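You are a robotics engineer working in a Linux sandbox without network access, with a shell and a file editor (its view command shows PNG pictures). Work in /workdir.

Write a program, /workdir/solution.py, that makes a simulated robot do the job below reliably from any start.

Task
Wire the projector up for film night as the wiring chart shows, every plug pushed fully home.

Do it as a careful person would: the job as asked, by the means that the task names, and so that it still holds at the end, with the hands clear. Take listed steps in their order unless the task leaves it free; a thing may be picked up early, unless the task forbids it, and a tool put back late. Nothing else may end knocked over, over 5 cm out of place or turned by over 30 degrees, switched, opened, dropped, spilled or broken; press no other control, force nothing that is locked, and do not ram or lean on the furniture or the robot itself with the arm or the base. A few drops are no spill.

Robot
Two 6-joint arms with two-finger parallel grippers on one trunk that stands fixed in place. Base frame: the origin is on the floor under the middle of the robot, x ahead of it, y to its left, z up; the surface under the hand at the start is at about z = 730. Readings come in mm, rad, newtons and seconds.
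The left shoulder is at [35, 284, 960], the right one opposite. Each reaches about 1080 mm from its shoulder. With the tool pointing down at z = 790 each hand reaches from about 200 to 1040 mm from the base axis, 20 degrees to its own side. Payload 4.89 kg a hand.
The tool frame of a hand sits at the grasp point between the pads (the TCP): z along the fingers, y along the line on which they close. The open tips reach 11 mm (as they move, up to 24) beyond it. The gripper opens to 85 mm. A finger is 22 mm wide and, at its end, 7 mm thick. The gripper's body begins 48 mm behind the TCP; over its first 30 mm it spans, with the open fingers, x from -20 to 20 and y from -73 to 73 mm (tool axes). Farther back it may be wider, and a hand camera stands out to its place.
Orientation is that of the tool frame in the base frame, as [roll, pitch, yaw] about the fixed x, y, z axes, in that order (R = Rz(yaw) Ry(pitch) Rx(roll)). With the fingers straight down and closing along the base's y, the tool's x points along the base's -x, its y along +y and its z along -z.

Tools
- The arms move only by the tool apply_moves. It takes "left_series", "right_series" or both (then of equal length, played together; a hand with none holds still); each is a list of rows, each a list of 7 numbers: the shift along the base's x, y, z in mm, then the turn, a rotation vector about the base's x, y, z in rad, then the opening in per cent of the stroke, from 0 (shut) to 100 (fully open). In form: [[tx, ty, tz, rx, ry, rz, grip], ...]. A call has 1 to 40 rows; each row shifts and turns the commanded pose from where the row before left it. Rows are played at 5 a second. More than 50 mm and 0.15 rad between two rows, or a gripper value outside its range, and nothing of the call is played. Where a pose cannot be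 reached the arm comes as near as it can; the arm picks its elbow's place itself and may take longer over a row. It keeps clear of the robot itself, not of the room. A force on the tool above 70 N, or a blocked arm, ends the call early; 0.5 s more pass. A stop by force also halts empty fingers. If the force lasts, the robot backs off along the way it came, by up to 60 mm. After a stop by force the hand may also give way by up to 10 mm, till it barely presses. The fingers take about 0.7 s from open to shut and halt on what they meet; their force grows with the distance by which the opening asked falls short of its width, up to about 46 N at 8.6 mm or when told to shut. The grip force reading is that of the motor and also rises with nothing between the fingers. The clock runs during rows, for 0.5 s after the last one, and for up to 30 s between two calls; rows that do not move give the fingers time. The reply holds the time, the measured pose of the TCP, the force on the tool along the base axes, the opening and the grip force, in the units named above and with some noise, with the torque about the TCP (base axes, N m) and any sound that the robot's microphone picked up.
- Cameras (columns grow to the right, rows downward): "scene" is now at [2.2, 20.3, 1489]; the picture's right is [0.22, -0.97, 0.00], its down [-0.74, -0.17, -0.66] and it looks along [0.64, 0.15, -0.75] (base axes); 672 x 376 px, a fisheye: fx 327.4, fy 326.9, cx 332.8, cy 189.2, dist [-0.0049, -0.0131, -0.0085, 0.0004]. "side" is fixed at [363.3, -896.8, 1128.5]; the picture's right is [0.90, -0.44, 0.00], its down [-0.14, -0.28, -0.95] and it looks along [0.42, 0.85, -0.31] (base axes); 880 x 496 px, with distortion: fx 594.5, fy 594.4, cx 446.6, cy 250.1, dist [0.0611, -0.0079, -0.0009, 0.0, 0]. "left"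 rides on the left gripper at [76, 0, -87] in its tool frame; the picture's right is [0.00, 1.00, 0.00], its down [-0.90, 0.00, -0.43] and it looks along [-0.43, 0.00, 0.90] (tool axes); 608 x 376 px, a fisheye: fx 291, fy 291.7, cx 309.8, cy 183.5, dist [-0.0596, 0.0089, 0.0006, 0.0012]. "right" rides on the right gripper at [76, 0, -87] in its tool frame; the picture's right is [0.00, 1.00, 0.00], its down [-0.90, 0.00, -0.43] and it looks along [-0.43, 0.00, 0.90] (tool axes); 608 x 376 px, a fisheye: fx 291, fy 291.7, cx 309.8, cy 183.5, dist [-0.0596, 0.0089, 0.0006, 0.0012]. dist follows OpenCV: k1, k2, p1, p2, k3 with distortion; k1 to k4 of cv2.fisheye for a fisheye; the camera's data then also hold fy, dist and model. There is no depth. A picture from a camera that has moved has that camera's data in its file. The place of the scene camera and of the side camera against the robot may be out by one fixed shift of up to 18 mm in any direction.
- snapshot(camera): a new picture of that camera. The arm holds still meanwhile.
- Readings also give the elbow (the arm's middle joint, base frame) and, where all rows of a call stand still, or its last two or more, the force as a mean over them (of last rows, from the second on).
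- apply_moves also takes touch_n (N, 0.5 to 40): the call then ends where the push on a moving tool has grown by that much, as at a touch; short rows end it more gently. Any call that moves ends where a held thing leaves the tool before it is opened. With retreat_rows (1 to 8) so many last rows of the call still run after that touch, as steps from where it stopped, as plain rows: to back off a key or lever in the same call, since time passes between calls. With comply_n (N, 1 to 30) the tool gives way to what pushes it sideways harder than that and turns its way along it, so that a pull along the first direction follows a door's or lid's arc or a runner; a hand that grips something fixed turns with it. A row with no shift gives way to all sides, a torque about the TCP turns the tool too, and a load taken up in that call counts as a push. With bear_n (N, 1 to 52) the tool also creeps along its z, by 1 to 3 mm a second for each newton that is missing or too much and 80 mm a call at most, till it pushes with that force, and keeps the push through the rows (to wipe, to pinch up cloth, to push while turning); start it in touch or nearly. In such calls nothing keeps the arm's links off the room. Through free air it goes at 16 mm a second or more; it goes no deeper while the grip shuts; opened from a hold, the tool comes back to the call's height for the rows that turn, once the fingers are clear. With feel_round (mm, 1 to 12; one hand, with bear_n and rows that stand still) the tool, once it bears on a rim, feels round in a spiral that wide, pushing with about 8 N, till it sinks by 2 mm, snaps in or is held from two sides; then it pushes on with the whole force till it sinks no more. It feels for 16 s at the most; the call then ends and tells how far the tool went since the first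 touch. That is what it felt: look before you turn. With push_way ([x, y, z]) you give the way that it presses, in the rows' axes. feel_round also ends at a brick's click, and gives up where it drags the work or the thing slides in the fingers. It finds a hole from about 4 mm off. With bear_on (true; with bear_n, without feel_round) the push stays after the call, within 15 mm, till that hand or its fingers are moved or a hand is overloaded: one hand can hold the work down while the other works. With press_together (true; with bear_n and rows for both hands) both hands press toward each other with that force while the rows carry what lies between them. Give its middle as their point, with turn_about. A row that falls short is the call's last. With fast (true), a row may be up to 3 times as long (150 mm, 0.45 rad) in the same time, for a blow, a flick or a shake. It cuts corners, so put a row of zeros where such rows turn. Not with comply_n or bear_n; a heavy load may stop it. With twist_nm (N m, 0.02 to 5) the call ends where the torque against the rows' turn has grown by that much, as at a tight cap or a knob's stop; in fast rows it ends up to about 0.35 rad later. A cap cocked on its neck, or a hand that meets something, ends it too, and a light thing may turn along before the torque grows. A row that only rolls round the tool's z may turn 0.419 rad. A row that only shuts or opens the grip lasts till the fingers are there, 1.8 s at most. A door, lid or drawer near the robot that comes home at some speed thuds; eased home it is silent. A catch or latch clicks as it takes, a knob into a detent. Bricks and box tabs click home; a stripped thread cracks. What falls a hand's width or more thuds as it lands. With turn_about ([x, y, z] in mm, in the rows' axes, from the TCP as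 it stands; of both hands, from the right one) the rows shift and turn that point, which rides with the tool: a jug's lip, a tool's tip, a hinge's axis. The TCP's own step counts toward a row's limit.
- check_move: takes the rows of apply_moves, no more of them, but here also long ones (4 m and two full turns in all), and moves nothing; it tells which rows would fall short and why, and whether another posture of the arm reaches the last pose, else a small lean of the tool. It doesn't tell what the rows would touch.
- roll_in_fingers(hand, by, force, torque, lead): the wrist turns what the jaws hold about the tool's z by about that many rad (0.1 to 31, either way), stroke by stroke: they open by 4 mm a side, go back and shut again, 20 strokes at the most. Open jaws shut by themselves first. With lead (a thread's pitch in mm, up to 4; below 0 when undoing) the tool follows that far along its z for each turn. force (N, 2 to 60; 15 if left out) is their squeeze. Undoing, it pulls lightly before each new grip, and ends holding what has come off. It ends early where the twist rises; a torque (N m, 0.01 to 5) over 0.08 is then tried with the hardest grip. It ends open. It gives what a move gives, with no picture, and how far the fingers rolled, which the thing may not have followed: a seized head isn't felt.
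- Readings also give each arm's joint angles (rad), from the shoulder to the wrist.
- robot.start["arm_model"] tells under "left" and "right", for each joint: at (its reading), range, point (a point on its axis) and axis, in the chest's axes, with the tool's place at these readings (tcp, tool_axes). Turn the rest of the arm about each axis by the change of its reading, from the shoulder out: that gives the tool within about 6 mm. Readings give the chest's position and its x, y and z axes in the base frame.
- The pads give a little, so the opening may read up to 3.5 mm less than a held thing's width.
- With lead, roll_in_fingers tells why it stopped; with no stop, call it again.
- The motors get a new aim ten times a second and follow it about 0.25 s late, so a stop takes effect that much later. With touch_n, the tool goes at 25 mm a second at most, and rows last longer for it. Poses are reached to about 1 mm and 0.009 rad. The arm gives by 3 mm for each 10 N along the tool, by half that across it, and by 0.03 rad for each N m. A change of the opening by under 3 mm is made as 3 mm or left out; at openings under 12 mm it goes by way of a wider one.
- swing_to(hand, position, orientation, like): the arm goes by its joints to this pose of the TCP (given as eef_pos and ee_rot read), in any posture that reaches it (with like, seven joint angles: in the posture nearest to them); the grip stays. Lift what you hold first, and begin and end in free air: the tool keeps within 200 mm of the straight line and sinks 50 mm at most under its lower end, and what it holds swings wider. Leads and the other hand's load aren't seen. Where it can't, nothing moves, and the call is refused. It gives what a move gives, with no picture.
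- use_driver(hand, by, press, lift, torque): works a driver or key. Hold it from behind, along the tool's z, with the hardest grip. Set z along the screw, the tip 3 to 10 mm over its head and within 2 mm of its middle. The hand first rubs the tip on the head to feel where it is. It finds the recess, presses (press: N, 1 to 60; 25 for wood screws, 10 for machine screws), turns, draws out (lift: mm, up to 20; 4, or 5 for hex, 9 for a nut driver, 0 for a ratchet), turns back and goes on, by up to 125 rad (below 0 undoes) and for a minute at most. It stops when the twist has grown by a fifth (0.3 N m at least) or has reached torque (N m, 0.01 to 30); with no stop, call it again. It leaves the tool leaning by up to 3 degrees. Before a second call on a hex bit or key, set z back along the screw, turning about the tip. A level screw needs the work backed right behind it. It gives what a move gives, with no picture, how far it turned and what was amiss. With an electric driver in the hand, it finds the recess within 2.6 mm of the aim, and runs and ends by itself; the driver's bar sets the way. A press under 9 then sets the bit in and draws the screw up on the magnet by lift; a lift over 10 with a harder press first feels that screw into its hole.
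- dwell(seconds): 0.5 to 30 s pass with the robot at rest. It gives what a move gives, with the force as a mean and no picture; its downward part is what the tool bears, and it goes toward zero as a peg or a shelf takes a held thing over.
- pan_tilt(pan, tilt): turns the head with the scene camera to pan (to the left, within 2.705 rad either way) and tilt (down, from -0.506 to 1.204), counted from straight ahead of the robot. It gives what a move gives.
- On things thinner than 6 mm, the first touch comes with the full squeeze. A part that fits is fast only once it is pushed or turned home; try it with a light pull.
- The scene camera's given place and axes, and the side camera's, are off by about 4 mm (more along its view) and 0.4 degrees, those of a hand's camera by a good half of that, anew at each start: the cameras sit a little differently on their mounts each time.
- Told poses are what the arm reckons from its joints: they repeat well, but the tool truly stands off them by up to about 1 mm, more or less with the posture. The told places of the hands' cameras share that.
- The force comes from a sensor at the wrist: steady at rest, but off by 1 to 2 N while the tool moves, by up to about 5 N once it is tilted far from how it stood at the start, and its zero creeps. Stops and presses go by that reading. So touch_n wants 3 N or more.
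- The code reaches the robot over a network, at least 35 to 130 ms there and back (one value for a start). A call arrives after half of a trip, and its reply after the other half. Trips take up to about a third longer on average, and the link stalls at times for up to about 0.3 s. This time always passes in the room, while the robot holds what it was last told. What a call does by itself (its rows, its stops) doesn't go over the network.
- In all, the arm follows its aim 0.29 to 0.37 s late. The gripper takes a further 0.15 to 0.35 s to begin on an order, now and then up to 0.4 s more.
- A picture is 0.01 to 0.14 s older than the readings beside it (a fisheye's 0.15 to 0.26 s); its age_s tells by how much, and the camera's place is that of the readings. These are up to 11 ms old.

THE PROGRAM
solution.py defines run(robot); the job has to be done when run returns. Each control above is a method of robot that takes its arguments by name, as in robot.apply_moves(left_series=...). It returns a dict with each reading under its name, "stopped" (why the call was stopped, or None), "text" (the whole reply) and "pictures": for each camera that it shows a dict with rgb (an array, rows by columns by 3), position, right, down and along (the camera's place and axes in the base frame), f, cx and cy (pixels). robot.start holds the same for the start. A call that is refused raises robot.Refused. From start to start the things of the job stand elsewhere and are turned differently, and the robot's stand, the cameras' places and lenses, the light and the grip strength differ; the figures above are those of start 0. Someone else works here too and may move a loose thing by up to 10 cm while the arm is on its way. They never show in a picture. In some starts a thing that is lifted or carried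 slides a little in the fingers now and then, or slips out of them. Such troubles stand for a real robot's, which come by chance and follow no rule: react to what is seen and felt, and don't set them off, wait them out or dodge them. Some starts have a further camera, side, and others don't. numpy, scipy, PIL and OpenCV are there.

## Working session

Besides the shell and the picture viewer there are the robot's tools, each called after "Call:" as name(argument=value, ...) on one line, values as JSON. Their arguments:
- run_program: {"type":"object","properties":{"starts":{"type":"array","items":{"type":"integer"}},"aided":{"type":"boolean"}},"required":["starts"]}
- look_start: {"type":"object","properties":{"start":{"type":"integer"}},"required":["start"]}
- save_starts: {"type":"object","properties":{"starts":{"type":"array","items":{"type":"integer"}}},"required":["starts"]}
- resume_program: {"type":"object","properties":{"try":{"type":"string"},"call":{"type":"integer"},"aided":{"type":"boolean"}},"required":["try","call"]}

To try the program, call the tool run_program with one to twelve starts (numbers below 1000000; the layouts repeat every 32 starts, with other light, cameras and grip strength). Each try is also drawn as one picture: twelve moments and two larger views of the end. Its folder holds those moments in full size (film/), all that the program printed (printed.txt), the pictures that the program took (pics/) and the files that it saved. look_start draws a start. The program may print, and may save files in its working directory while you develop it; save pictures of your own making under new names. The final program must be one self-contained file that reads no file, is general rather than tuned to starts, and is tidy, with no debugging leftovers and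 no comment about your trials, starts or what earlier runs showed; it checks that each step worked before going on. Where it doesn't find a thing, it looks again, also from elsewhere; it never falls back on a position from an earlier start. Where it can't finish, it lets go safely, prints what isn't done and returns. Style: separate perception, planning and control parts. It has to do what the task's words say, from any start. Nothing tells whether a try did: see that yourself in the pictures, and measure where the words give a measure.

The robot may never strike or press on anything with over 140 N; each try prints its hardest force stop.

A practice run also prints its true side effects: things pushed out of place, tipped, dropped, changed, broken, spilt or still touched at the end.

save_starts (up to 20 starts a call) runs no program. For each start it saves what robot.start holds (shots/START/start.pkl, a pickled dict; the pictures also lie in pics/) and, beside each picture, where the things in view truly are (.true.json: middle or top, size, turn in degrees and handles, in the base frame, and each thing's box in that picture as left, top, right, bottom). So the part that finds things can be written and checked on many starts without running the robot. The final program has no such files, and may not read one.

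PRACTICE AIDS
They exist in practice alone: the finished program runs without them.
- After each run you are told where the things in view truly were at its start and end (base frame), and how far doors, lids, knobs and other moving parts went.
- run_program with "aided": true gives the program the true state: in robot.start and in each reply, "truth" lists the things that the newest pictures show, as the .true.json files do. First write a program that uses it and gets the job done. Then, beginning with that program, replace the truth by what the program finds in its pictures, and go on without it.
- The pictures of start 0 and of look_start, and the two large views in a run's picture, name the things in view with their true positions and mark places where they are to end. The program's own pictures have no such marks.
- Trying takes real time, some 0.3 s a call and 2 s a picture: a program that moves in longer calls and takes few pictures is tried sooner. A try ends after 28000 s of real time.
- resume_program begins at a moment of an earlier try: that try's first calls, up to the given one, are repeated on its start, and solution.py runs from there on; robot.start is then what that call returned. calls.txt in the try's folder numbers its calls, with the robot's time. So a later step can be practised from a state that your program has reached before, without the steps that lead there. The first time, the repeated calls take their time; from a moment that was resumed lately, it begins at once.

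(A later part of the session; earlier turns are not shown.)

```bash
cd /workdir; cat parts/30_sockets.py parts/45_chart.py parts/50_reach.py
```

```text
# =============================================================================
# Perception: devices and their sockets
# =============================================================================

FINE = 0.125


@dataclass(frozen=True)
class Mark:
    """A part of a socket's drawing: its middle from the socket's, and its size."""
    right: float
    up: float
    width: float
    height: float


def label_width(label):
    return lettering(label).shape[1] * LABEL_EM / 100


def whole_mark(label):
    return Mark(0.0, 8.0, 2 * round(label_width(label) / 2) + 4.0, 32.0)


def hole_mark(label):
    width, height = SOCKET_HOLES[label.split()[0]]
    return Mark(0.0, 0.0, 2 * round(width / 2) + 8.0, 2 * round(height / 2) + 8.0)


def marks_of(face, label, fine):
    """What there is to see of a socket, as a whole or in parts; a plug hides the hole."""
    half, taken = round(label_width(label) / 2) + 2.0, label in face.taken
    if not fine:
        return [Mark(0.0, LABEL_RISE, 2 * half, 16.0) if taken else whole_mark(label)]
    halves = [Mark(side * half / 2, LABEL_RISE, half, 12.0) for side in (-1, 1)]
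    return halves if taken else [hole_mark(label)] + halves


@lru_cache(maxsize=None)
def socket_drawing(label, light_print, mark, step):
    """How the mark looks from straight ahead: brighter than the case above 0, darker below."""
    points = grid(np.array([mark.right, mark.up]), np.array([1, 0]), np.array([0, -1]),
                  mark.width, mark.height, FINE)
    right, up = points[..., 0], points[..., 1]
    ink = lettering(label)
    scale = 100 / LABEL_EM
    text = ndimage.map_coordinates(ink, [(LABEL_RISE - up) * scale + (ink.shape[0] - 1) / 2,
                                         right * scale + (ink.shape[1] - 1) / 2], order=1)
    width, height = SOCKET_HOLES[label.split()[0]]
    if width == height:
        outside = np.hypot(right, up) - width / 2
    else:
        outside = np.maximum(np.abs(right) - width / 2, np.abs(up) - height / 2)
    print_tone, rim_tone, hole_tone = (1.0, 0.4, -0.2) if light_print else (-1.0, -0.45, -1.1)
    drawing = np.select([outside < 0, outside < SOCKET_RIM], [hole_tone, rim_tone], text * print_tone)
    drawing = cv2.GaussianBlur(drawing.astype(np.float32), (0, 0), max(0.5, 0.7 * step) / FINE)
    return cv2.resize(drawing, (round(mark.width / step), round(mark.height / step)),
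                      interpolation=cv2.INTER_AREA)


@dataclass
class Sighting:
    """Where a view shows a point of a face."""
    view: View
    right: float
    up: float
    pixel: np.ndarray
    score: float


def sight_mark(view, face, label, mark, radius, step=0.5):
    """Looks for a mark within the radius of where the face's pose puts it."""
    right = dict(face.shape.sockets)[label] + mark.right
    points = grid(face.point(right, mark.up), rightward(face.heading), -UP,
                  mark.width + 2 * radius, mark.height + 2 * radius, step)
    patch, seen = view.sample(view.grey, points)
    margin = round(radius / step)
    if seen[margin:-margin, margin:-margin].mean() < 0.85:
        return None
    patch[~seen] = np.median(patch[seen])
    score, shift = best_match(patch, socket_drawing(label, face.shape.light_print, mark, step))
    found = face.point(right + shift[0] * step, mark.up - shift[1] * step)
    return Sighting(view, right, mark.up, view.project(found), score)


def sight_face(views, face, radius, fine):
    sightings = [sight_mark(view, face, label, mark, radius)
                 for view in views for label, _ in face.shape.sockets for mark in marks_of(face, label, fine)]
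    return [s for s in sightings if s]


def solve_face(sightings, face, with_mount=False):
    """The pose, and if asked the camera's mount, that explain the sightings best."""
    views = {s.view for s in sightings}

    def posed(x):
        return replace(face, middle=x[:3].copy(), heading=x[3])

    def misfit(x):
        trial = posed(x)
        priors = [(x[2] - TABLE_Z - SOCKET_HEIGHT) / (3.0 if with_mount else 0.8), (x[3] - face.heading) / 0.15]
        if with_mount:
            for view in views:
                view.set_mount(x[4:])
            priors += [*(x[4:7] / 2.5), *(x[7:] / 0.005)]
        errors = [(s.view.project(trial.point(s.right, s.up)) - s.pixel) / 0.3 for s in sightings]
        return np.concatenate([np.ravel(errors), priors])

    first = np.r_[face.middle, face.heading, np.zeros(6 if with_mount else 0)]
    scale = np.array([1, 1, 1, 0.01, 1, 1, 1, 0.005, 0.005, 0.005])[:len(first)]
    best = least_squares(misfit, first, loss="soft_l1", x_scale=scale).x
    misfit(best)
    return posed(best), best[4:]


def fit_face(views, face, with_mount=False):
    """Sharpens a face's pose. Gives it with its score, or None; and the camera's mount."""
    mount = None
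    for radius, fine, least in ((12, False, 0.5), (4, False, 0.55), (2, True, 0.65), (2, True, 0.65)):
        sightings = [s for s in sight_face(views, face, radius, fine) if s.score > least]
        if len(sightings) < (2 if fine else 1):
            return None, None
        face, mount = solve_face(sightings, face, with_mount)
    per_socket = {}
    for s in sight_face(views, face, 1, False):
        per_socket[s.right] = max(per_socket.get(s.right, 0.0), s.score)
    if 2 * len(per_socket) < len(face.shape.sockets) or not per_socket:
        return None, None
    return replace(face, score=float(np.mean(list(per_socket.values())))), mount


def guess_faces(view, names):
    """Sweeps upright strips at socket height through the view; gives the likeliest poses by device."""
    step, length = 1.0, 560
    distances = np.arange(110.0, 400.0, 2.0)
    band = whole_mark("POWER")
    rows, band_z = round(band.height / step), TABLE_Z + SOCKET_HEIGHT + band.up
    guesses = {name: [] for name in names}
    for heading in np.radians(np.arange(-36, 37, 9)):
        right, into = rightward(heading), ahead(heading)
        foot = np.array([*view.place[:2], band_z])
        strips = np.concatenate([grid(foot + d * into, right, -UP, length, band.height, step) for d in distances])
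        image, seen = view.sample(view.grey, strips)
        image[~seen] = np.median(image)
        for name in names:
            shape = DEVICES[name]
            for label, place in shape.sockets[:2]:
                drawing = socket_drawing(label, shape.light_print, whole_mark(label), step)
                scores = cv2.matchTemplate(image, drawing, cv2.TM_CCOEFF_NORMED)[::rows]
                k, column = np.unravel_index(np.argmax(scores), scores.shape)
                aside = (column - (scores.shape[1] - 1) / 2) * step
                middle = foot + distances[k] * into + (aside - place) * right - band.up * UP
                guesses[name].append(Face(name, middle, heading, scores[k, column]))
    return guesses


def find_faces(views, taken):
    """The fronts that the views show, of the devices that are given with their taken sockets."""
    guesses = [guess_faces(view, taken) for view in views]
    fitted = []
    for name in taken:
        likeliest = sorted((g for by_name in guesses for g in by_name[name]), key=lambda g: -g.score)[:4]
        fitted += [fit_face(views, replace(guess, taken=taken[name]))[0] for guess in likeliest]
    faces = {}
    for face in sorted(filter(None, fitted), key=lambda face: -face.score):
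        if face.score > 0.72 and all(np.linalg.norm(face.middle - other.middle) > 70 for other in faces.values()):
            faces.setdefault(face.name, face)
    return faces


# =============================================================================
# Perception: the wiring chart
# =============================================================================

# The chart in pixels of a sheet on which a lead's bar is BAR long.
BAR, ROW_PITCH, BOX_WIDTH, NAME_DROP, NAME_EM = 170, 70, 128, 12, 28.0


def bars_in(rgb, seen):
    """By colour, the left and right ends of the long, thin and nearly level patches of ink."""
    tone = rgb / (cv2.medianBlur(rgb.astype(np.uint8), 61) + 1.0)
    patches, _ = ndimage.label(ndimage.binary_opening(seen & (tone.min(axis=2) < 0.68), np.ones((4, 4))))
    bars = {colour: [] for colour in PLUGS}
    for number, (rows, columns) in enumerate(ndimage.find_objects(patches), 1):
        y, x = np.nonzero(patches[rows, columns] == number)
        if 90 < x.max() < 280:
            line, ink = np.polyfit(x, y, 1), tone[rows, columns][y, x].mean(axis=0)
            if abs(line[0]) < 0.3 and np.std(y - np.polyval(line, x)) < 0.04 * x.max():
                colour = ("red", "green", "blue")[np.argmax(ink)] if np.ptp(ink) > 0.15 else "black"
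                bars[colour].append([(columns.start + end, rows.start + np.polyval(line, end)) for end in (0, x.max())])
    return bars


def flatten_chart(rgb, seen):
    """The leads' colours from the top row down and the sheet seen from straight ahead, or None."""
    bars = bars_in(rgb, seen)
    flat = np.array([(x, ROW_PITCH * (row + 0.5)) for row in range(len(bars)) for x in (BOX_WIDTH, BOX_WIDTH + BAR)])
    for choice in product(*bars.values()):
        rows = sorted(zip(bars, choice), key=lambda row: row[1][0][1])
        ends = np.array([end for _, bar in rows for end in bar])
        warp, _ = cv2.findHomography(ends, flat)
        if warp is not None and np.abs(cv2.perspectiveTransform(ends[None], warp)[0] - flat).max() < 4.0:
            size = (BAR + 2 * BOX_WIDTH, ROW_PITCH * len(bars))
            return [colour for colour, _ in rows], cv2.warpPerspective(rgb.mean(axis=2), warp, size)
    return None


@lru_cache(maxsize=None)
def name_drawing(label):
    ink = lettering(label)
    spare = round((BOX_WIDTH - 14) * 100 / NAME_EM) - ink.shape[1]
    ink = np.pad(ink, ((8, 8), (spare // 2, spare - spare // 2)))
    ink = cv2.GaussianBlur(ink, (0, 0), 100 / NAME_EM)
    return -cv2.resize(ink, None, fx=NAME_EM / 100, fy=NAME_EM / 100, interpolation=cv2.INTER_AREA)


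def read_row(strip, colour):
    """The two sockets, of those that the lead's plugs fit, whose names the row's boxes show; or None."""
    fitting = [Socket(device, label, colour) for device, shape in DEVICES.items() for label, _ in shape.sockets
               if SOCKET_HOLES[label.split()[0]] == SOCKET_HOLES[PLUGS[colour].socket]]
    line = ROW_PITCH // 2 + NAME_DROP
    left, right = ({s: best_match(box, name_drawing(s.label))[0] for s in fitting}
                   for box in (strip[line - 18:line + 18, :BOX_WIDTH], strip[line - 18:line + 18, -BOX_WIDTH:]))
    first, second = max((pair for pair in permutations(fitting, 2) if pair[0].device != pair[1].device),
                        key=lambda pair: left[pair[0]] + right[pair[1]])
    log('  chart', [{s.label: round(float(v), 2) for s, v in box.items()} for box in (left, right)])  # DEV
    return [first, second] if min(left[first], right[second]) > 0.6 else None


def read_chart(view, centre):
    """The sockets that the chart near the centre names, or None if the view does not show it plainly."""
    flattened = flatten_chart(*view.sample(view.rgb, grid(centre, rightward(0.0), -UP, 760, 560, 1.0)))
    if flattened is None:
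        return None
    colours, sheet = flattened
    rows = [read_row(strip, colour) for strip, colour in zip(np.split(sheet, len(colours)), colours)]
    return None if None in rows else [socket for row in rows for socket in row]


# =============================================================================
# Planning: where the hands can go
# =============================================================================

class Reach:
    """How much stretch an arm has left at a pose, from the robot's own arm model."""

    def __init__(self, start, name):
        model = start["arm_model"][name]
        points = np.array(model["point"]) + start["chest position"]
        normal, wrist_axis = np.array(model["axis"][1]), np.array(model["axis"][5])
        tcp, along = np.array(model["tcp"]) + start["chest position"], np.array(model["tool_axes"][2])

        def in_plane(link):
            return np.linalg.norm(link - (link @ normal) * normal)

        self.pivot = points[0]
        self.length = in_plane(points[3] - points[1]) + in_plane(points[4] - points[3])
        self.wrist_link = abs((points[6] - points[5]) @ wrist_axis)
        self.tool_length = abs((tcp - points[5]) @ along)
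        self.offset = (tcp - self.tool_length * along - self.pivot) @ normal

    def spare(self, pose):
        along = pose.axes[:, 2]
        wrist = pose.place - self.tool_length * along - self.pivot
        swing = heading_of(wrist) - np.arcsin(np.clip(self.offset / np.hypot(*wrist[:2]), -1, 1))
        if abs(pose.heading - swing) > 2.8:
            return -np.inf
        link = np.cross(along, -rightward(swing))
        wrist = wrist - self.wrist_link * link / np.linalg.norm(link)
        return self.length - np.hypot(wrist @ ahead(swing), wrist[2])


def viewpoint(target, heading, lean, distance, above_axis=0.0):
    """The pose whose camera sees the target at that distance, so far ahead of its axis."""
    slope = lean + CAMERA_TILT + above_axis
    camera = target - distance * (np.sin(slope) * ahead(heading) - np.cos(slope) * UP)
    return Pose(camera - tool_axes(heading, lean) @ CAMERA_IN_TOOL, heading, lean)
```

```bash
cd /workdir; cat parts/60_grasps.py parts/65_order.py
```

```text
# =============================================================================
# Planning: room for the gripper, grasps and paths
# =============================================================================

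SPARE_REACH = 12.0
TRAVEL_Z = 950.0
HOVER = 80.0


@lru_cache(maxsize=None)
def gripper_hull(opening):
    """Points on the gripper's and its camera's outside, in the tool frame."""
    spread = opening / 2
    sections = np.array([(FINGER_REACH, 11, spread + 7.5), (0, 11, spread + 9), (-10, 16, spread + 15),
                         (-24, 20, spread + 32), (-48, 20, 0.45 * spread + 54), (-66, 20, 0.22 * spread + 64),
                         (-78, 20, 0.22 * spread + 64), (-90, 38, 45), (-150, 40, 42), (-200, 48, 48)])
    points = []
    for z in np.r_[FINGER_REACH:-90:-6, -90:-200:-12]:
        x, y = (np.interp(-z, -sections[:, 0], sections[:, k]) for k in (1, 2))
        corner = 0.75 if z < -85 else 1.0
        points += [(x * i, y * j, z) if 0 in (i, j) else (corner * x * i, corner * y * j, z)
                   for i in (-1, 0, 1) for j in (-1, 0, 1)]
    points += [(x, y, z) for x in (50, 75, 100) for y in (-24, 0, 24) for z in (-115, -72)]
    return np.array(points, float)


def room_at(pose, opening, boxes, load=()):
    """How far the gripper, with the points of its load, stays from the boxes."""
    points = pose.place + np.vstack([gripper_hull(round(opening)), *load]) @ pose.axes.T
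    return min(box.distance(points).min() for box in boxes)


def room_along(poses, opening, boxes, load=()):
    return min(room_at(start.toward(end, part), opening, boxes, load)
               for start, end in zip(poses, poses[1:]) for part in np.linspace(0.04, 1, 25))


def path_between(start, goal, opening, boxes, load=()):
    """Poses that lead to the goal: straight if there is room, else farther out or higher up."""
    def raised(pose, z, back):
        return pose.shifted(np.array([-back, 0.0, max(0.0, z - pose.place[2])]))

    paths = [[goal]] + [[raised(start, z, back), raised(goal, z, back), goal]
                        for z, back in ((0, 40), (870, 0), (870, 50), (TRAVEL_Z, 0))]
    enough = min(12.0, room_at(start, opening, boxes, load) - 1, room_at(goal, opening, boxes, load) - 1)
    return next((path for path in paths if room_along([start] + path, opening, boxes, load) >= enough), paths[-1])


@dataclass(frozen=True)
class Grasp:
    """A pinch on a plug, or on its lead so far back from it."""
    hand: str
    pose: Pose
    opening: float
    width: float
    back: float
    style: tuple
    cost: float

    @property
    def hover(self):
        return self.pose.shifted(HOVER * UP)

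    @property
    def for_plugging(self):
        return self.style[0] == "straight"


def pinch_pose(spot, heading, lean):
    """The pose whose pads close on the spot, with their lowest corner on the table."""
    rise, slope = spot[2] - TABLE_Z, max(np.tan(lean), 1e-3)
    middle = (min(rise / slope, FINGER_WIDTH * np.cos(lean)) - rise * slope) / 2
    corner = np.array([*spot[:2], TABLE_Z]) - middle * ahead(heading)
    return Pose(corner - tool_axes(heading, lean) @ [FINGER_WIDTH / 2, 0, FINGER_REACH], heading, lean)


def straight_pinch(plug, lean):
    return pinch_pose(plug.point(-3.0), plug.heading, lean)


class Places:
    """A set of places on the table."""

    def __init__(self, parts):
        self.places = np.vstack([np.zeros((1, 3)), *parts])[:, :2]
        self.tree = cKDTree(self.places)

    def distance(self, points):
        return self.tree.query(np.reshape(points, (-1, 3))[:, :2])[0]

    def within(self, spot, heading, half_length, half_width):
        near = self.places[self.tree.query_ball_point(spot[:2], np.hypot(half_length, half_width))]
        local = (near - spot[:2]) @ turned(heading)[:2, :2]
        return np.all(np.abs(local) < [half_length, half_width], axis=1).sum() > 4


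class Clutter:
    """What lies round a task's plug and its stretch of lead: anything, other plugs, and leads in the air."""

    def __init__(self, maps, task):
        plug = task.plug
        lead = Places([np.linspace(a, b, 3) for a, b in zip((plug.point(BOOT_END), *plug.lead), plug.lead)])
        flat, bulky, arches = [], [], []
        for table in maps:
            foreign = np.zeros_like(table.seen)
            for colour in PLUGS:
                covered = table.covered(colour) & self._nearest_to(table, maps)
                if colour in (plug.colour, "black"):
                    points = table.points[covered]
                    gap = np.minimum(plug.box().distance(points), lead.distance(points) - LEAD_WIDTH / 2)
                    covered[covered] = gap > (4.5 if colour == plug.colour else 2.0)
                foreign |= covered
                arches += self._arches(table, table.points[covered], [s for s in task.seated if s.colour == colour])
            disc = cv2.getStructuringElement(cv2.MORPH_ELLIPSE, (round(8.5 / table.step),) * 2)
            flat.append(table.points[foreign])
            bulky.append(table.points[ndimage.binary_opening(foreign, disc)])
        self.anything, self.plugs, self.arches = Places(flat + arches), Places(bulky), Places(arches)

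    @staticmethod
    def _nearest_to(table, maps):
        offsets = [np.abs(table.points[..., 1] - other.view.place[1]) for other in (table, *maps)]
        return offsets[0] < np.min(offsets, axis=0) + 40

    @staticmethod
    def _arches(table, points, seated):
        """All the places where a seated plug's lead may hang, given where it shows."""
        parts = []
        for plug, height in product(seated, (0.0, 12.0, 24.0, 36.0, 46.0)):
            raised = table.raised(points, height)
            from_plug = np.linalg.norm((raised - plug.middle)[:, :2], axis=1)
            parts.append(raised[from_plug < ARCH_LENGTH - 1.5 * height])
        return parts

    def landing(self, spot, heading, width):
        """How wide to open round a thing, and what is under the fingers then: nothing, a lead or more."""
        for margin in (5.0, 2.5):
            zone = (spot, heading, FINGER_WIDTH / 2 + 3, width / 2 + margin + FINGER_THICKNESS + 1.5)
            if not self.anything.within(*zone) and not self.arches.within(spot, heading, 24, zone[3] + 8):
                return width + 2 * margin, "nothing"
        blocked = self.plugs.within(*zone) or self.arches.within(spot, heading, 24, zone[3] + 8)
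        return width + 2 * margin, "more" if blocked else "lead"

    def room_round(self, plug):
        points = [plug.point(along) for along in range(-30, 25, 9)]
        return min(self.anything.distance(points).min(), self.arches.distance(points).min() - 12)


class GraspPlanner:
    """Chooses how to take a plug: straight for plugging in, or anyhow to lay it down elsewhere."""

    PLUGGING_LEANS = np.radians([15.0, 25.0])
    SKEWS_AND_LEANS = np.radians([(0, 0), (0, 15), (180, 0), (25, 20), (-25, 20), (45, 30), (-45, 30)])

    def __init__(self, reaches, boxes):
        self.reaches, self.boxes = reaches, boxes

    def fits(self, hand, pose, opening, room=5.0):
        above = pose.shifted(HOVER * UP)
        return (min(self.reaches[hand].spare(pose), self.reaches[hand].spare(above)) > SPARE_REACH
                and all(room_at(pose.toward(above, part), opening, self.boxes) > room for part in (0, 0.3, 0.6)))

    def ways_to_plug(self, seat):
        """The hands and leans with which a plug can be pushed into its seat."""
        return [(hand, lean) for lean in self.PLUGGING_LEANS for hand in HANDS
                if self.reaches[hand].spare(self.plugging_pose(seat, lean)) > SPARE_REACH + 8]

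    @staticmethod
    def plugging_pose(seat, lean):
        lying = replace(seat, middle=np.array([*seat.middle[:2], TABLE_Z + seat.shape.height / 2]))
        return straight_pinch(lying, lean).shifted(seat.middle - lying.middle)

    def straight_grasps(self, task, clutter):
        plug = task.plug
        opening, under = clutter.landing(plug.point(-3.0), plug.heading, plug.shape.width)
        crowding = {"nothing": 0, "lead": 9, "more": 24}[under] / (1 + task.tries.total())
        for hand, lean in self.ways_to_plug(task.seat):
            pose = straight_pinch(plug, lean)
            if self.fits(hand, pose, opening):
                spare = self.reaches[hand].spare(self.plugging_pose(task.seat, lean))
                cost = crowding + 4 * (lean - self.PLUGGING_LEANS[0]) - min(spare, 100) / 400
                yield Grasp(hand, pose, opening, plug.shape.width, 0.0, ("straight", hand, lean), cost)

    @staticmethod
    def pinch_spots(task):
        """The plug's middle and the spots where its lead lies on the table: place, heading, width and way back."""
        plug = task.plug
        if plug.score:
            yield plug.middle, plug.heading, plug.shape.width, 0.0
        raised_ends = [s for s in (task.seated if plug.score else [task.seat, *task.seated]) if s.colour == plug.colour]
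        for k in range(3, len(plug.lead) - 2, 2):
            spot = np.array([*plug.lead[k][:2], TABLE_Z + LEAD_WIDTH / 2])
            if all(np.linalg.norm((spot - end.middle)[:2]) > ARCH_LENGTH - 20 for end in raised_ends):
                yield spot, heading_of(plug.lead[k - 2] - plug.lead[k + 2]), LEAD_WIDTH, LEAD_STEP * k - BOOT_END

    def shifting_grasps(self, task, clutter):
        for spot, heading, width, back in self.pinch_spots(task):
            overlaid = clutter.anything.within(spot, heading, FINGER_WIDTH / 2 + 3, width / 2 - 1)
            for skew, lean in self.SKEWS_AND_LEANS:
                span = width / abs(np.cos(skew)) + FINGER_WIDTH * abs(np.tan(skew))
                opening, under = clutter.landing(spot, heading + skew, span)
                crowding = {"nothing": 0, "lead": 5 if back or lean else 1.5, "more": 7}[under]
                cost = (2 + (0.6 + back / 120 if back else 0) + abs(np.sin(skew)) + 0.1 * abs(skew)
                        + 5 * overlaid + crowding - (opening - span) / 12)
                pose = pinch_pose(spot, wrapped(heading + skew), lean)
                style = ("shift", np.ceil(back / 45), abs(np.sin(skew)) > 0.1)
                for hand in HANDS:
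                    comfort = min(self.reaches[hand].spare(pose), 150) / 600
                    yield Grasp(hand, pose, opening, width, back, style, cost - comfort)

    def best_grasp(self, task, clutter, hand_at_hand=None):
        """The cheapest grasp; those in a style that was tried before cost more."""
        def price(grasp):
            return grasp.cost + 1.5 * task.tries[grasp.style] - 0.3 * (grasp.hand == hand_at_hand)

        grasps = list(self.shifting_grasps(task, clutter))
        if task.plug.score and not task.keep_out:
            grasps += self.straight_grasps(task, clutter)
        return next((g for g in sorted(grasps, key=price) if self.fits(g.hand, g.pose, g.opening, room=4.0)), None)

    @staticmethod
    def resting_places(task, grasp):
        """Ways to lay the plug down, each with what it costs to get there and the turn that it takes."""
        plug, options = task.plug, []
        for shift in grid(np.zeros(3), ahead(0.0), rightward(0.0), 340, 460, 20.0).reshape(-1, 3):
            middle = np.array([*plug.middle[:2], TABLE_Z + plug.shape.height / 2]) + shift
            backward = -shift @ ahead(plug.heading)
            if task.free_area.distance(middle) > 0 or (task.keep_out and task.keep_out.covers(middle, 45)):
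                continue
            if np.linalg.norm(shift) < 30 or (not plug.score and backward < 60):
                continue
            cost = np.linalg.norm(shift) / 100 + np.linalg.norm(middle - task.seat.middle) / 200
            cost += (np.linalg.norm(shift) - backward) * grasp.back / 8000
            if task.other_end is not None:
                span, new_span = (np.linalg.norm(place - task.other_end) for place in (plug.middle, middle))
                cost += max(0.0, new_span - max(span, 230.0)) / 15 + max(0.0, span - new_span - 40) / 50
            for turn in np.radians([0, -30, 30, -60, 60, -90, 90]):
                lying = replace(plug, middle=middle, heading=wrapped(plug.heading + turn))
                awkward = (0.8 + grasp.back / 40) * abs(turn) + 2 * max(0.0, abs(lying.heading) - 1.8)
                options.append((cost + awkward, turn, lying))
        return sorted(options, key=lambda option: option[0])

    def resting_pose(self, task, grasp, clutter):
        """Where the hand can lay the plug down: free to be taken straight, with its lead off the other plugs."""
        best_cost, best_pose = np.inf, grasp.pose
        ways = self.ways_to_plug(task.seat)
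        far_point = (task.plug.point(BOOT_END), *task.plug.lead)[-1]
        others = Places([other.middle for other in task.loose if other.colour != task.plug.colour])
        for cost, turn, lying in self.resting_places(task, grasp):
            if cost > best_cost:
                break
            cost += max(0.0, lying.shape.width / 2 + 26 - clutter.room_round(lying)) / 4
            cost += max(0.0, 35 - others.distance(np.linspace(lying.point(-50), far_point, 12)).min()) / 20
            place = lying.middle + turned(turn) @ (grasp.pose.place - task.plug.middle)
            pose = Pose(np.array([*place[:2], grasp.pose.place[2]]), grasp.pose.heading + turn, grasp.pose.lean)
            if (cost < best_cost and clutter.arches.distance(place)[0] > 35 and self.fits(grasp.hand, pose, 40, room=8.0)
                    and any(self.fits(hand, straight_pinch(lying, lean), 30, room=25.0) for hand, lean in ways)):
                best_cost, best_pose = cost, pose
        return best_pose


# =============================================================================
# Planning: the order of the work
# =============================================================================

@dataclass(frozen=True)
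class Loop:
    """The half ellipse that a lead closes off, between two places at the devices' fronts."""
    first: np.ndarray
    second: np.ndarray

    def covers(self, point, margin):
        offset = point - (self.first + self.second) / 2
        half_width = abs(self.first[1] - self.second[1]) / 2
        return np.hypot(min(offset[0], 0.0) / (LOOP_DEPTH + margin), offset[1] / (half_width + margin)) < 1


@dataclass
class Task:
    """A loose plug to be plugged in, or just to be moved out of the area that another lead will cover."""
    plug: Plug
    socket: Socket
    seat: Plug
    other_end: np.ndarray
    free_area: Box
    loose: list
    seated: list
    tries: Counter
    keep_out: Loop = None


class Bench:
    """The devices, the sockets that the chart names, and how far the work has come."""

    def __init__(self):
        self.faces, self.sockets = {}, []
        self.tries = defaultdict(Counter)

    def is_done(self, socket):
        return socket.label in self.faces[socket.device].taken

    def mark(self, socket, done):
        face = self.faces[socket.device]
        face.taken = face.taken | {socket.label} if done else face.taken - {socket.label}

    def to_do(self, colour=None):
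        return [s for s in self.sockets if not self.is_done(s) and colour in (None, s.colour)]

    def seat(self, socket):
        return self.faces[socket.device].seated(socket.label, socket.colour)

    def seated_plugs(self):
        return [self.seat(socket) for socket in self.sockets if self.is_done(socket)]

    def boxes(self):
        return [box for face in self.faces.values() for box in face.boxes()] + [p.box() for p in self.seated_plugs()]

    def free_area(self):
        """The part of the table where plugs may be laid down."""
        ys = [face.middle[1] for face in self.faces.values()]
        return Box(np.zeros(3), 0.0, (TABLE_EDGE_X + 45, min(ys) - 180, 0), (1000, max(ys) + 80, 2000))

    def partner(self, socket):
        return next(other for other in self.sockets if other.colour == socket.colour and other != socket)

    def outward(self, socket, place):
        """How far a place is from the middle of all the sockets, on this socket's side."""
        middle = np.mean([self.seat(other).middle[1] for other in self.sockets])
        return (place[1] - middle) * np.sign(self.seat(socket).middle[1] - middle)

    def is_outer(self, socket):
        here, there = (self.outward(s, self.seat(s).middle) for s in (socket, self.partner(socket)))
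        return here > there

    def loop(self, socket):
        """The area that the lead will arch over, or close off, once this socket has its plug."""
        here, there = (self.seat(s).middle for s in (socket, self.partner(socket)))
        if not self.is_done(self.partner(socket)):
            there = here + np.array([0.0, 100.0 * np.sign(there[1] - here[1]), 0.0])
        return Loop(here, there)

    def task_for(self, plug, plugs):
        free = sorted(self.to_do(plug.colour), key=lambda socket: self.seat(socket).middle[1])
        twins = [other for other in plugs if other.colour == plug.colour and other is not plug]
        on_left = plug.middle[1] > twins[0].middle[1] if twins else plug.heading > 0
        socket = free[-1] if on_left else free[0]
        if self.is_done(self.partner(socket)):
            twins = [self.seat(self.partner(socket))]
        return Task(plug, socket, self.seat(socket), twins[0].middle if twins else None, self.free_area(),
                    plugs, self.seated_plugs(), self.tries[socket])

    def in_the_way(self, task, tasks):
        """The tasks whose plugs this one's lead would cover. Inner plugs get drawn back by their outer ends."""
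        loop, closes = self.loop(task.socket), self.is_done(self.partner(task.socket))
        return [other for other in tasks
                if other.plug.colour != task.plug.colour and loop.covers(other.plug.middle, 25)
                and (closes or self.is_outer(other.socket) or self.is_done(self.partner(other.socket)))]

    def cuts_off(self, task, other):
        """Whether the other plug would have to be carried in over this task's lead to get to its socket."""
        if self.is_done(self.partner(task.socket)):
            return self.loop(task.socket).covers(other.seat.middle, 0)
        socket_out, lead_out, plug_out = (self.outward(task.socket, thing.middle)
                                          for thing in (other.seat, task.seat, other.plug))
        return 0 < socket_out < lead_out < plug_out + 25

    def order(self, plugs):
        """What can be done next, the best first: outer ends before inner ones, and no lead over a loose plug."""
        tasks = [self.task_for(plug, plugs) for plug in plugs]

        def cost(task):
            inner = 0 if self.is_outer(task.socket) else 12 if self.is_done(self.partner(task.socket)) else 24
            cut_off = sum(self.cuts_off(task, other) for other in tasks if other.plug.colour != task.plug.colour)
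            weary = 3.0 * max(0, task.tries.total() - 3)
            return inner + 4 * len(self.in_the_way(task, tasks)) + 6 * cut_off + weary - task.plug.middle[0] / 200

        ordered = []
        for task in sorted(tasks, key=cost):
            ordered += [replace(other, keep_out=self.loop(task.socket))
                        for other in self.in_the_way(task, tasks) if other.tries.total() < 4]
            ordered.append(task)
        return ordered
```

```bash
cd /workdir; cat parts/70_control.py parts/72_mover.py parts/75_insertion.py
```

```text
# =============================================================================
# Control
# =============================================================================

class Setback(Exception):
    """A step did not work out; the job goes on from a new look at the table."""


class Hand:
    """One arm with its gripper and camera. It keeps track of the pose that the arm was told."""

    def __init__(self, body, name):
        self.body, self.name = body, name
        self.side = 1 if name == "left" else -1
        self.mount = np.zeros(6)
        self.asked_opening = FULL_OPENING
        self.forget_aim()

    def _reading(self, name):
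        return self.body.reading[f"{self.name}_{name}"]

    @property
    def place(self):
        return np.array(self._reading("eef_pos"), float)

    @property
    def axes(self):
        return Rotation.from_euler("xyz", self._reading("ee_rot")).as_matrix()

    @property
    def force(self):
        return np.array(self._reading("contact_force"), float)

    @property
    def torque(self):
        return np.array(self._reading("ft_torque"), float)

    @property
    def opening(self):
        return float(self._reading("grip_width"))

    @property
    def holds(self):
        return not self.asked_opening and self.opening > 1.5

    @property
    def aim(self):
        return pose_of(self.aim_place, self.aim_axes)

    def forget_aim(self):
        self.aim_place, self.aim_axes = self.place, self.axes

    def still_row(self):
        return [0.0] * 6 + [float(np.clip(100 * self.asked_opening / FULL_OPENING, 0, 100))]

    def rows_through(self, poses, step):
        """Rows that lead through the poses; the aim moves on to the last one."""
        rows = []
        for goal in poses:
            start = self.aim
            turn = abs(goal.heading - start.heading) + abs(goal.lean - start.lean)
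            count = max(1, int(np.ceil(max(np.linalg.norm(goal.place - start.place) / step,
                                           turn / min(0.12, step / 100)))))
            for k in range(1, count + 1):
                pose = start.toward(goal, k / count)
                twist = Rotation.from_matrix(pose.axes @ self.aim_axes.T).as_rotvec()
                rows.append([*map(float, pose.place - self.aim_place), *map(float, twist), self.still_row()[6]])
                self.aim_place, self.aim_axes = pose.place, pose.axes
        return rows

    def go(self, *poses, step=40.0, settle=0, **guards):
        """Moves through the poses; tells whether it got there unstopped."""
        return self.body.play({self: self.rows_through(poses, step)}, settle, **guards)

    def shift(self, shift, **options):
        return self.go(self.aim.shifted(shift), **options)

    def grip(self, opening):
        self.asked_opening = opening
        self.body.play({self: [self.still_row()]}, settle=2)

    def pinch(self, width):
        """Shuts the fingers on a thing of that width, meeting it slowly."""
        rows = []
        for self.asked_opening in (width + 2.5, max(width - 1.5, 0.0), 0.0):
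            rows.append(self.still_row())
        self.body.play({self: rows}, settle=2)

    def look(self):
        picture = self.body.robot.snapshot(camera=self.name)["pictures"][self.name]
        return View(picture, self.opening, self.mount)


class Body:
    """Plays the hands' rows and keeps the newest readings and the sounds."""

    def __init__(self, robot):
        self.robot, self.reading = robot, robot.start
        self.sounds = []
        self.hands = [Hand(self, name) for name in HANDS]

    def heard(self, sound):
        return any(sound in line for line in self.sounds)

    def other(self, hand):
        return next(h for h in self.hands if h is not hand)

    def go(self, goals, settle=0):
        """Moves several hands at once, each through its poses."""
        return self.play({hand: hand.rows_through(poses, 40.0) for hand, poses in goals.items()}, settle)

    def _apply(self, series, guards):
        try:
            self.reading = self.robot.apply_moves(**series, **guards)
        except self.robot.Refused as refusal:
            print("A move was refused:", refusal)
            return False
        self.sounds += [line for line in self.reading["text"].splitlines() if line.startswith("heard")]
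        return not self.reading["stopped"]

    def play(self, rows, settle=0, **guards):
        length = max(map(len, rows.values())) + settle
        rows = {hand: series + [hand.still_row()] * (length - len(series)) for hand, series in rows.items()}
        for first in range(0, length, 40):
            series = {f"{hand.name}_series": part[first:first + 40] for hand, part in rows.items()}
            if not self._apply(series, guards):
                for hand in rows:
                    hand.forget_aim()
                return False
        for hand in rows:
            if np.linalg.norm(hand.force) < 4.0:
                hand.aim_place = hand.aim_place + 0.25 * (hand.place - hand.aim_place)
        return True


def facing_ahead(x, y, z, lean_degrees=0.0):
    return Pose(np.array([x, y, z], float), 0.0, np.radians(lean_degrees))


class Mover:
    """Brings the hands about clear of the devices, and takes, carries and lays down plugs."""

    CARRY_Z, CLEAR_OF_LEADS_Z, SNAG_FORCE = 835.0, 920.0, 8.0

    def __init__(self, body, bench, reaches):
        self.body, self.bench, self.reaches = body, bench, reaches

    @staticmethod
    def parking(hand):
        return facing_ahead(540, 600 * hand.side, 1000)

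    def path(self, hand, goal, load=()):
        if not self.bench.faces:
            return [goal]
        return path_between(hand.aim, goal, max(hand.opening, hand.asked_opening), self.bench.boxes(), load)

    def within_reach(self, hand, pose):
        """The pose, or one nearer and higher that the hand reaches with room to spare."""
        while self.bench.faces and room_at(pose, hand.asked_opening, self.bench.boxes()) < 8:
            pose = pose.shifted(np.array([-3.0, 0.0, 5.0]))
        while self.reaches[hand.name].spare(pose) < SPARE_REACH + 5 and pose.place[0] > 400:
            pose = pose.shifted(np.array([-7.0, 7.0 * hand.side, 0.0]))
        return pose

    def bring(self, goals):
        """Moves empty hands to their goals; a hand without one gets out of the way."""
        paths = {hand: self.path(hand, goals.get(hand) or self.parking(hand)) for hand in self.body.hands}
        if not self.body.go(paths, settle=3):
            for hand in self.body.hands:
                self.withdraw(hand)
            raise Setback("a hand has met something on its way")

    def take(self, hand, grasp):
        """Pinches at the table, or just over a lead that lies alongside; tells whether the hold is a full one."""
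        hand.asked_opening = grasp.opening
        self.bring({hand: grasp.hover})
        for above, step, touch in ((14, 5.0, 5), (4, 2.5, 4), (-3.5, 0.8, 4)):
            if not hand.go(grasp.pose.shifted(above * UP), step=step, settle=2 * (above > 4), touch_n=touch):
                break
        hand.forget_aim()
        log('  touched', round(hand.place[2] - grasp.pose.place[2], 2), hand.force)  # DEV
        if hand.place[2] > grasp.pose.place[2] + 5.5:
            raise Setback("something is in the fingers' way")
        hand.shift(0.7 * UP, settle=2)
        hand.pinch(grasp.width)
        log('  gripped', hand.opening, hand.place - grasp.pose.place)  # DEV
        if hand.opening > grasp.width + 1.2 and not grasp.back and hand.place[2] < grasp.pose.place[2] + 3.0:
            hand.grip(grasp.opening)
            hand.shift(LEAD_WIDTH * UP, settle=2)
            hand.pinch(grasp.width)
            log('  gripped', hand.opening, hand.place - grasp.pose.place)  # DEV
        if not hand.holds:
            raise Setback("the fingers closed on nothing")
        if grasp.back and hand.opening > 1.5 * LEAD_WIDTH:
            raise Setback("the fingers closed on more than the lead")
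        return abs(hand.opening - grasp.width) < 1.2 and hand.place[2] < grasp.pose.place[2] + 3.0

    def carry(self, hand, *poses):
        """Moves what the hand holds, and stops at a pull on its lead."""
        width = hand.opening
        arrived = hand.go(*poses, step=5, settle=2, touch_n=self.SNAG_FORCE)
        if abs(hand.opening - width) > 2.0:
            raise Setback("the plug has slipped")
        if not arrived:
            log('  SNAG', hand.place, hand.force); hand.look()  # DEV
            raise Setback("the lead is caught")

    def lift(self, hand, plug, z):
        """Draws the plug back, out from under whatever lies on its pin, and up to that height."""
        start, back = hand.aim, -ahead(plug.heading)
        rise = z - start.place[2]
        path = [start.shifted(8 * UP + 15 * back), start.shifted(rise * UP + max(15, 0.3 * rise) * back)]
        if (room_along([start] + path, hand.opening, self.bench.boxes()) < 5
                or self.reaches[hand.name].spare(path[-1]) < SPARE_REACH):
            path = [start.shifted(rise * UP)]
        self.carry(hand, *path)

    def lay_down(self, hand, pose):
        self.carry(hand, *self.path(hand, pose.shifted(max(hand.aim.place[2] - pose.place[2], 30.0) * UP)))
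        self.lower(hand, pose)

    @staticmethod
    def lower(hand, pose):
        if hand.go(pose.shifted(15 * UP), step=5, touch_n=5):
            hand.go(pose.shifted(1.5 * UP), step=2, touch_n=4)

    def put_back(self, hand, pose):
        """Lays what the hand holds down where it was taken, or else right below."""
        try:
            if np.linalg.norm((hand.place - pose.place)[:2]) > 30:
                self.carry(hand, hand.aim.shifted(max(0.0, self.CARRY_Z - 20 - hand.place[2]) * UP))
                self.lay_down(hand, pose)
                return
        except Setback as setback:
            log('  SETBACK2', setback)  # DEV
            pose = hand.aim.shifted((pose.place[2] - hand.place[2]) * UP)
        if hand.holds and hand.place[2] > pose.place[2] + 5:
            self.lower(hand, pose)

    def let_go(self, hand):
        if not hand.asked_opening:
            hand.grip(max(hand.opening + 12, 20.0))
        self.withdraw(hand)

    def withdraw(self, hand):
        """Draws the fingers out upward, and works them free of a lead that holds on to them."""
        def above(pose):
            return pose.shifted(max(0.0, self.CLEAR_OF_LEADS_Z - pose.place[2]) * UP)

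        out = hand.aim.shifted(-35 * hand.axes[:, 2])
        if hand.go(out, above(out), step=5, touch_n=6):
            return
        for aside, pull in ((20, 6), (-40, 6), (50, 10), (-60, 10), (30, 20), (0, 35)):
            log('  HOOKED', hand.place, hand.force); hand.look()  # DEV
            hand.shift(aside * rightward(hand.aim.heading) - 10 * UP, step=5, touch_n=6)
            if room_at(hand.aim, 60, self.bench.boxes()) > 5:
                hand.grip(60.0)
            if hand.go(above(hand.aim).shifted(100 * UP), step=5, touch_n=pull):
                return



class Insertion:
    """Feels a held plug into its socket and pushes it till it snaps home."""

    SEARCH = ((0, 0), (0, 2.2), (0, -2.2), (2, 0), (-2, 0), (0, 4.4), (0, -4.4),
              (2, 2.2), (-2, 2.2), (2, -2.2), (-2, -2.2))
    TOUCH, PROBE, BY_FRICTION, FROM_BEHIND = 2.5, 8.5, 24.0, 56.0
    GIVE = 0.3
    MOST_SLIDE = 60.0

    def __init__(self, hand, held, lean, seat):
        """held is the place of the plug's middle in the tool frame."""
        self.hand, self.held, self.lean, self.seat = hand, held, lean, seat
        self.zero_force, self.zero_torque = hand.force, hand.torque

    def pose(self, depth, right=0.0, up=0.0):
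        """The hand's pose with the pin's tip so deep in the socket."""
        middle = self.seat.point(depth - self.seat.shape.pin) + right * rightward(self.seat.heading) + up * UP
        return Pose(middle - tool_axes(self.seat.heading, self.lean) @ self.held, self.seat.heading, self.lean)

    @property
    def depth(self):
        middle = self.hand.place + self.hand.axes @ self.held
        return self.seat.shape.pin + (middle - self.seat.middle) @ ahead(self.seat.heading)

    @property
    def inward(self):
        return ahead(self.hand.aim.heading)

    @property
    def push(self):
        return (self.zero_force - self.hand.force) @ self.inward

    @property
    def snapped(self):
        return self.hand.body.heard("snap")

    def ease_off(self, more=0.0):
        self.hand.shift(-(self.GIVE * max(self.push - 2.0, 0.0) + more) * self.inward, step=3, settle=2)

    def probe(self, start, offset):
        """Pushes lightly at a place; gives the depths of the first touch and of the stop."""
        for _ in range(2):
            self.hand.go(self.pose(start, *offset), step=3, settle=2)
        self.zero_force, self.zero_torque = self.hand.force, self.hand.torque
        log('  TRY', self.seat.colour, self.hand.name, offset)  # DEV
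        touch = np.inf
        while self.push < self.PROBE and not self.snapped:
            if self.depth > self.seat.shape.pin + 5 or not self.hand.shift(self.inward, settle=2):
                raise Setback("the pin meets no socket")
            log('    in', np.array([self.depth, self.push]), (self.hand.force - self.zero_force)[1:], self.snapped)  # DEV
            if self.push > self.TOUCH:
                touch = min(touch, self.depth)
        return touch, self.depth

    def find_hole(self):
        """In the hole the pin sinks as the push grows; on the case it stops dead."""
        start, stops = -6.0, {}
        if not self.hand.go(self.pose(start), step=4, touch_n=5):
            start = self.depth - 5.0
        for offset in self.SEARCH:
            touch, stops[offset] = self.probe(start, offset)
            deepest = max(stops, key=stops.get)
            sank = stops[deepest] - min(stops.values()) > 1.3
            if self.snapped or stops[offset] - touch > 0.7 or (sank and deepest == offset):
                return
            start = min(stops.values()) - 3.0
            self.ease_off(self.depth - start)
            if sank:
                self.probe(start, deepest)
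                return
        raise Setback("the pin does not find its hole")

    def drive(self, most_push):
        """Pushes in small steps, giving way sideways and turning with a device that slides."""
        while not self.snapped and self.push < most_push and self.depth < self.seat.shape.pin + self.MOST_SLIDE:
            force, torque = self.hand.force - self.zero_force, self.hand.torque - self.zero_torque
            mouth = self.hand.axes @ self.held + HALF_BODY * self.inward
            moment = (torque - np.cross(mouth, force))[2]
            turn = np.clip(0.025 * (moment - np.clip(moment, -0.04, 0.04)), -0.008, 0.008)
            aside = np.clip(0.1 * (force + self.push * self.inward), -0.6, 0.6)
            aim = self.hand.aim
            place = aim.place + 1.2 * self.inward + aside + mouth - turned(turn) @ mouth
            if not self.hand.go(Pose(place, aim.heading + turn, aim.lean), settle=2):
                break
            log('    dr', np.array([self.depth, self.push]), (self.hand.force - self.zero_force)[1:], round(moment, 2), round(np.degrees(aim.heading), 1), self.hand.opening, self.snapped)  # DEV
        self.ease_off()

    def take_from_behind(self):
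        """Takes the half-seated plug by its boot, so that the fingers' edges push on its body."""
        hand, width = self.hand, self.seat.shape.width
        edge = hand.axes @ [-FINGER_WIDTH / 2, 0, FINGER_REACH]
        shift = hand.axes @ self.held + (BOOT_END + 2) * self.inward - 3.0 * UP - edge
        for _ in range(3):
            hand.grip(width + 9)
            hand.shift(shift, step=5, settle=2)
            self.held = self.held - hand.axes.T @ shift
            hand.grip(0.0)
            log('  BEHIND', hand.opening, hand.force - self.zero_force); hand.look()  # DEV
            if hand.holds and hand.opening < width - 2:
                return
            shift = -6.0 * (self.inward if hand.holds else UP)
        raise Setback("the plug is not in its socket")

    def run(self):
        self.hand.body.sounds.clear()
        self.find_hole()
        self.drive(self.BY_FRICTION)
        if not self.snapped:
            self.take_from_behind()
            self.drive(self.FROM_BEHIND)
        if not self.snapped:
            raise Setback("the plug does not snap home")
```

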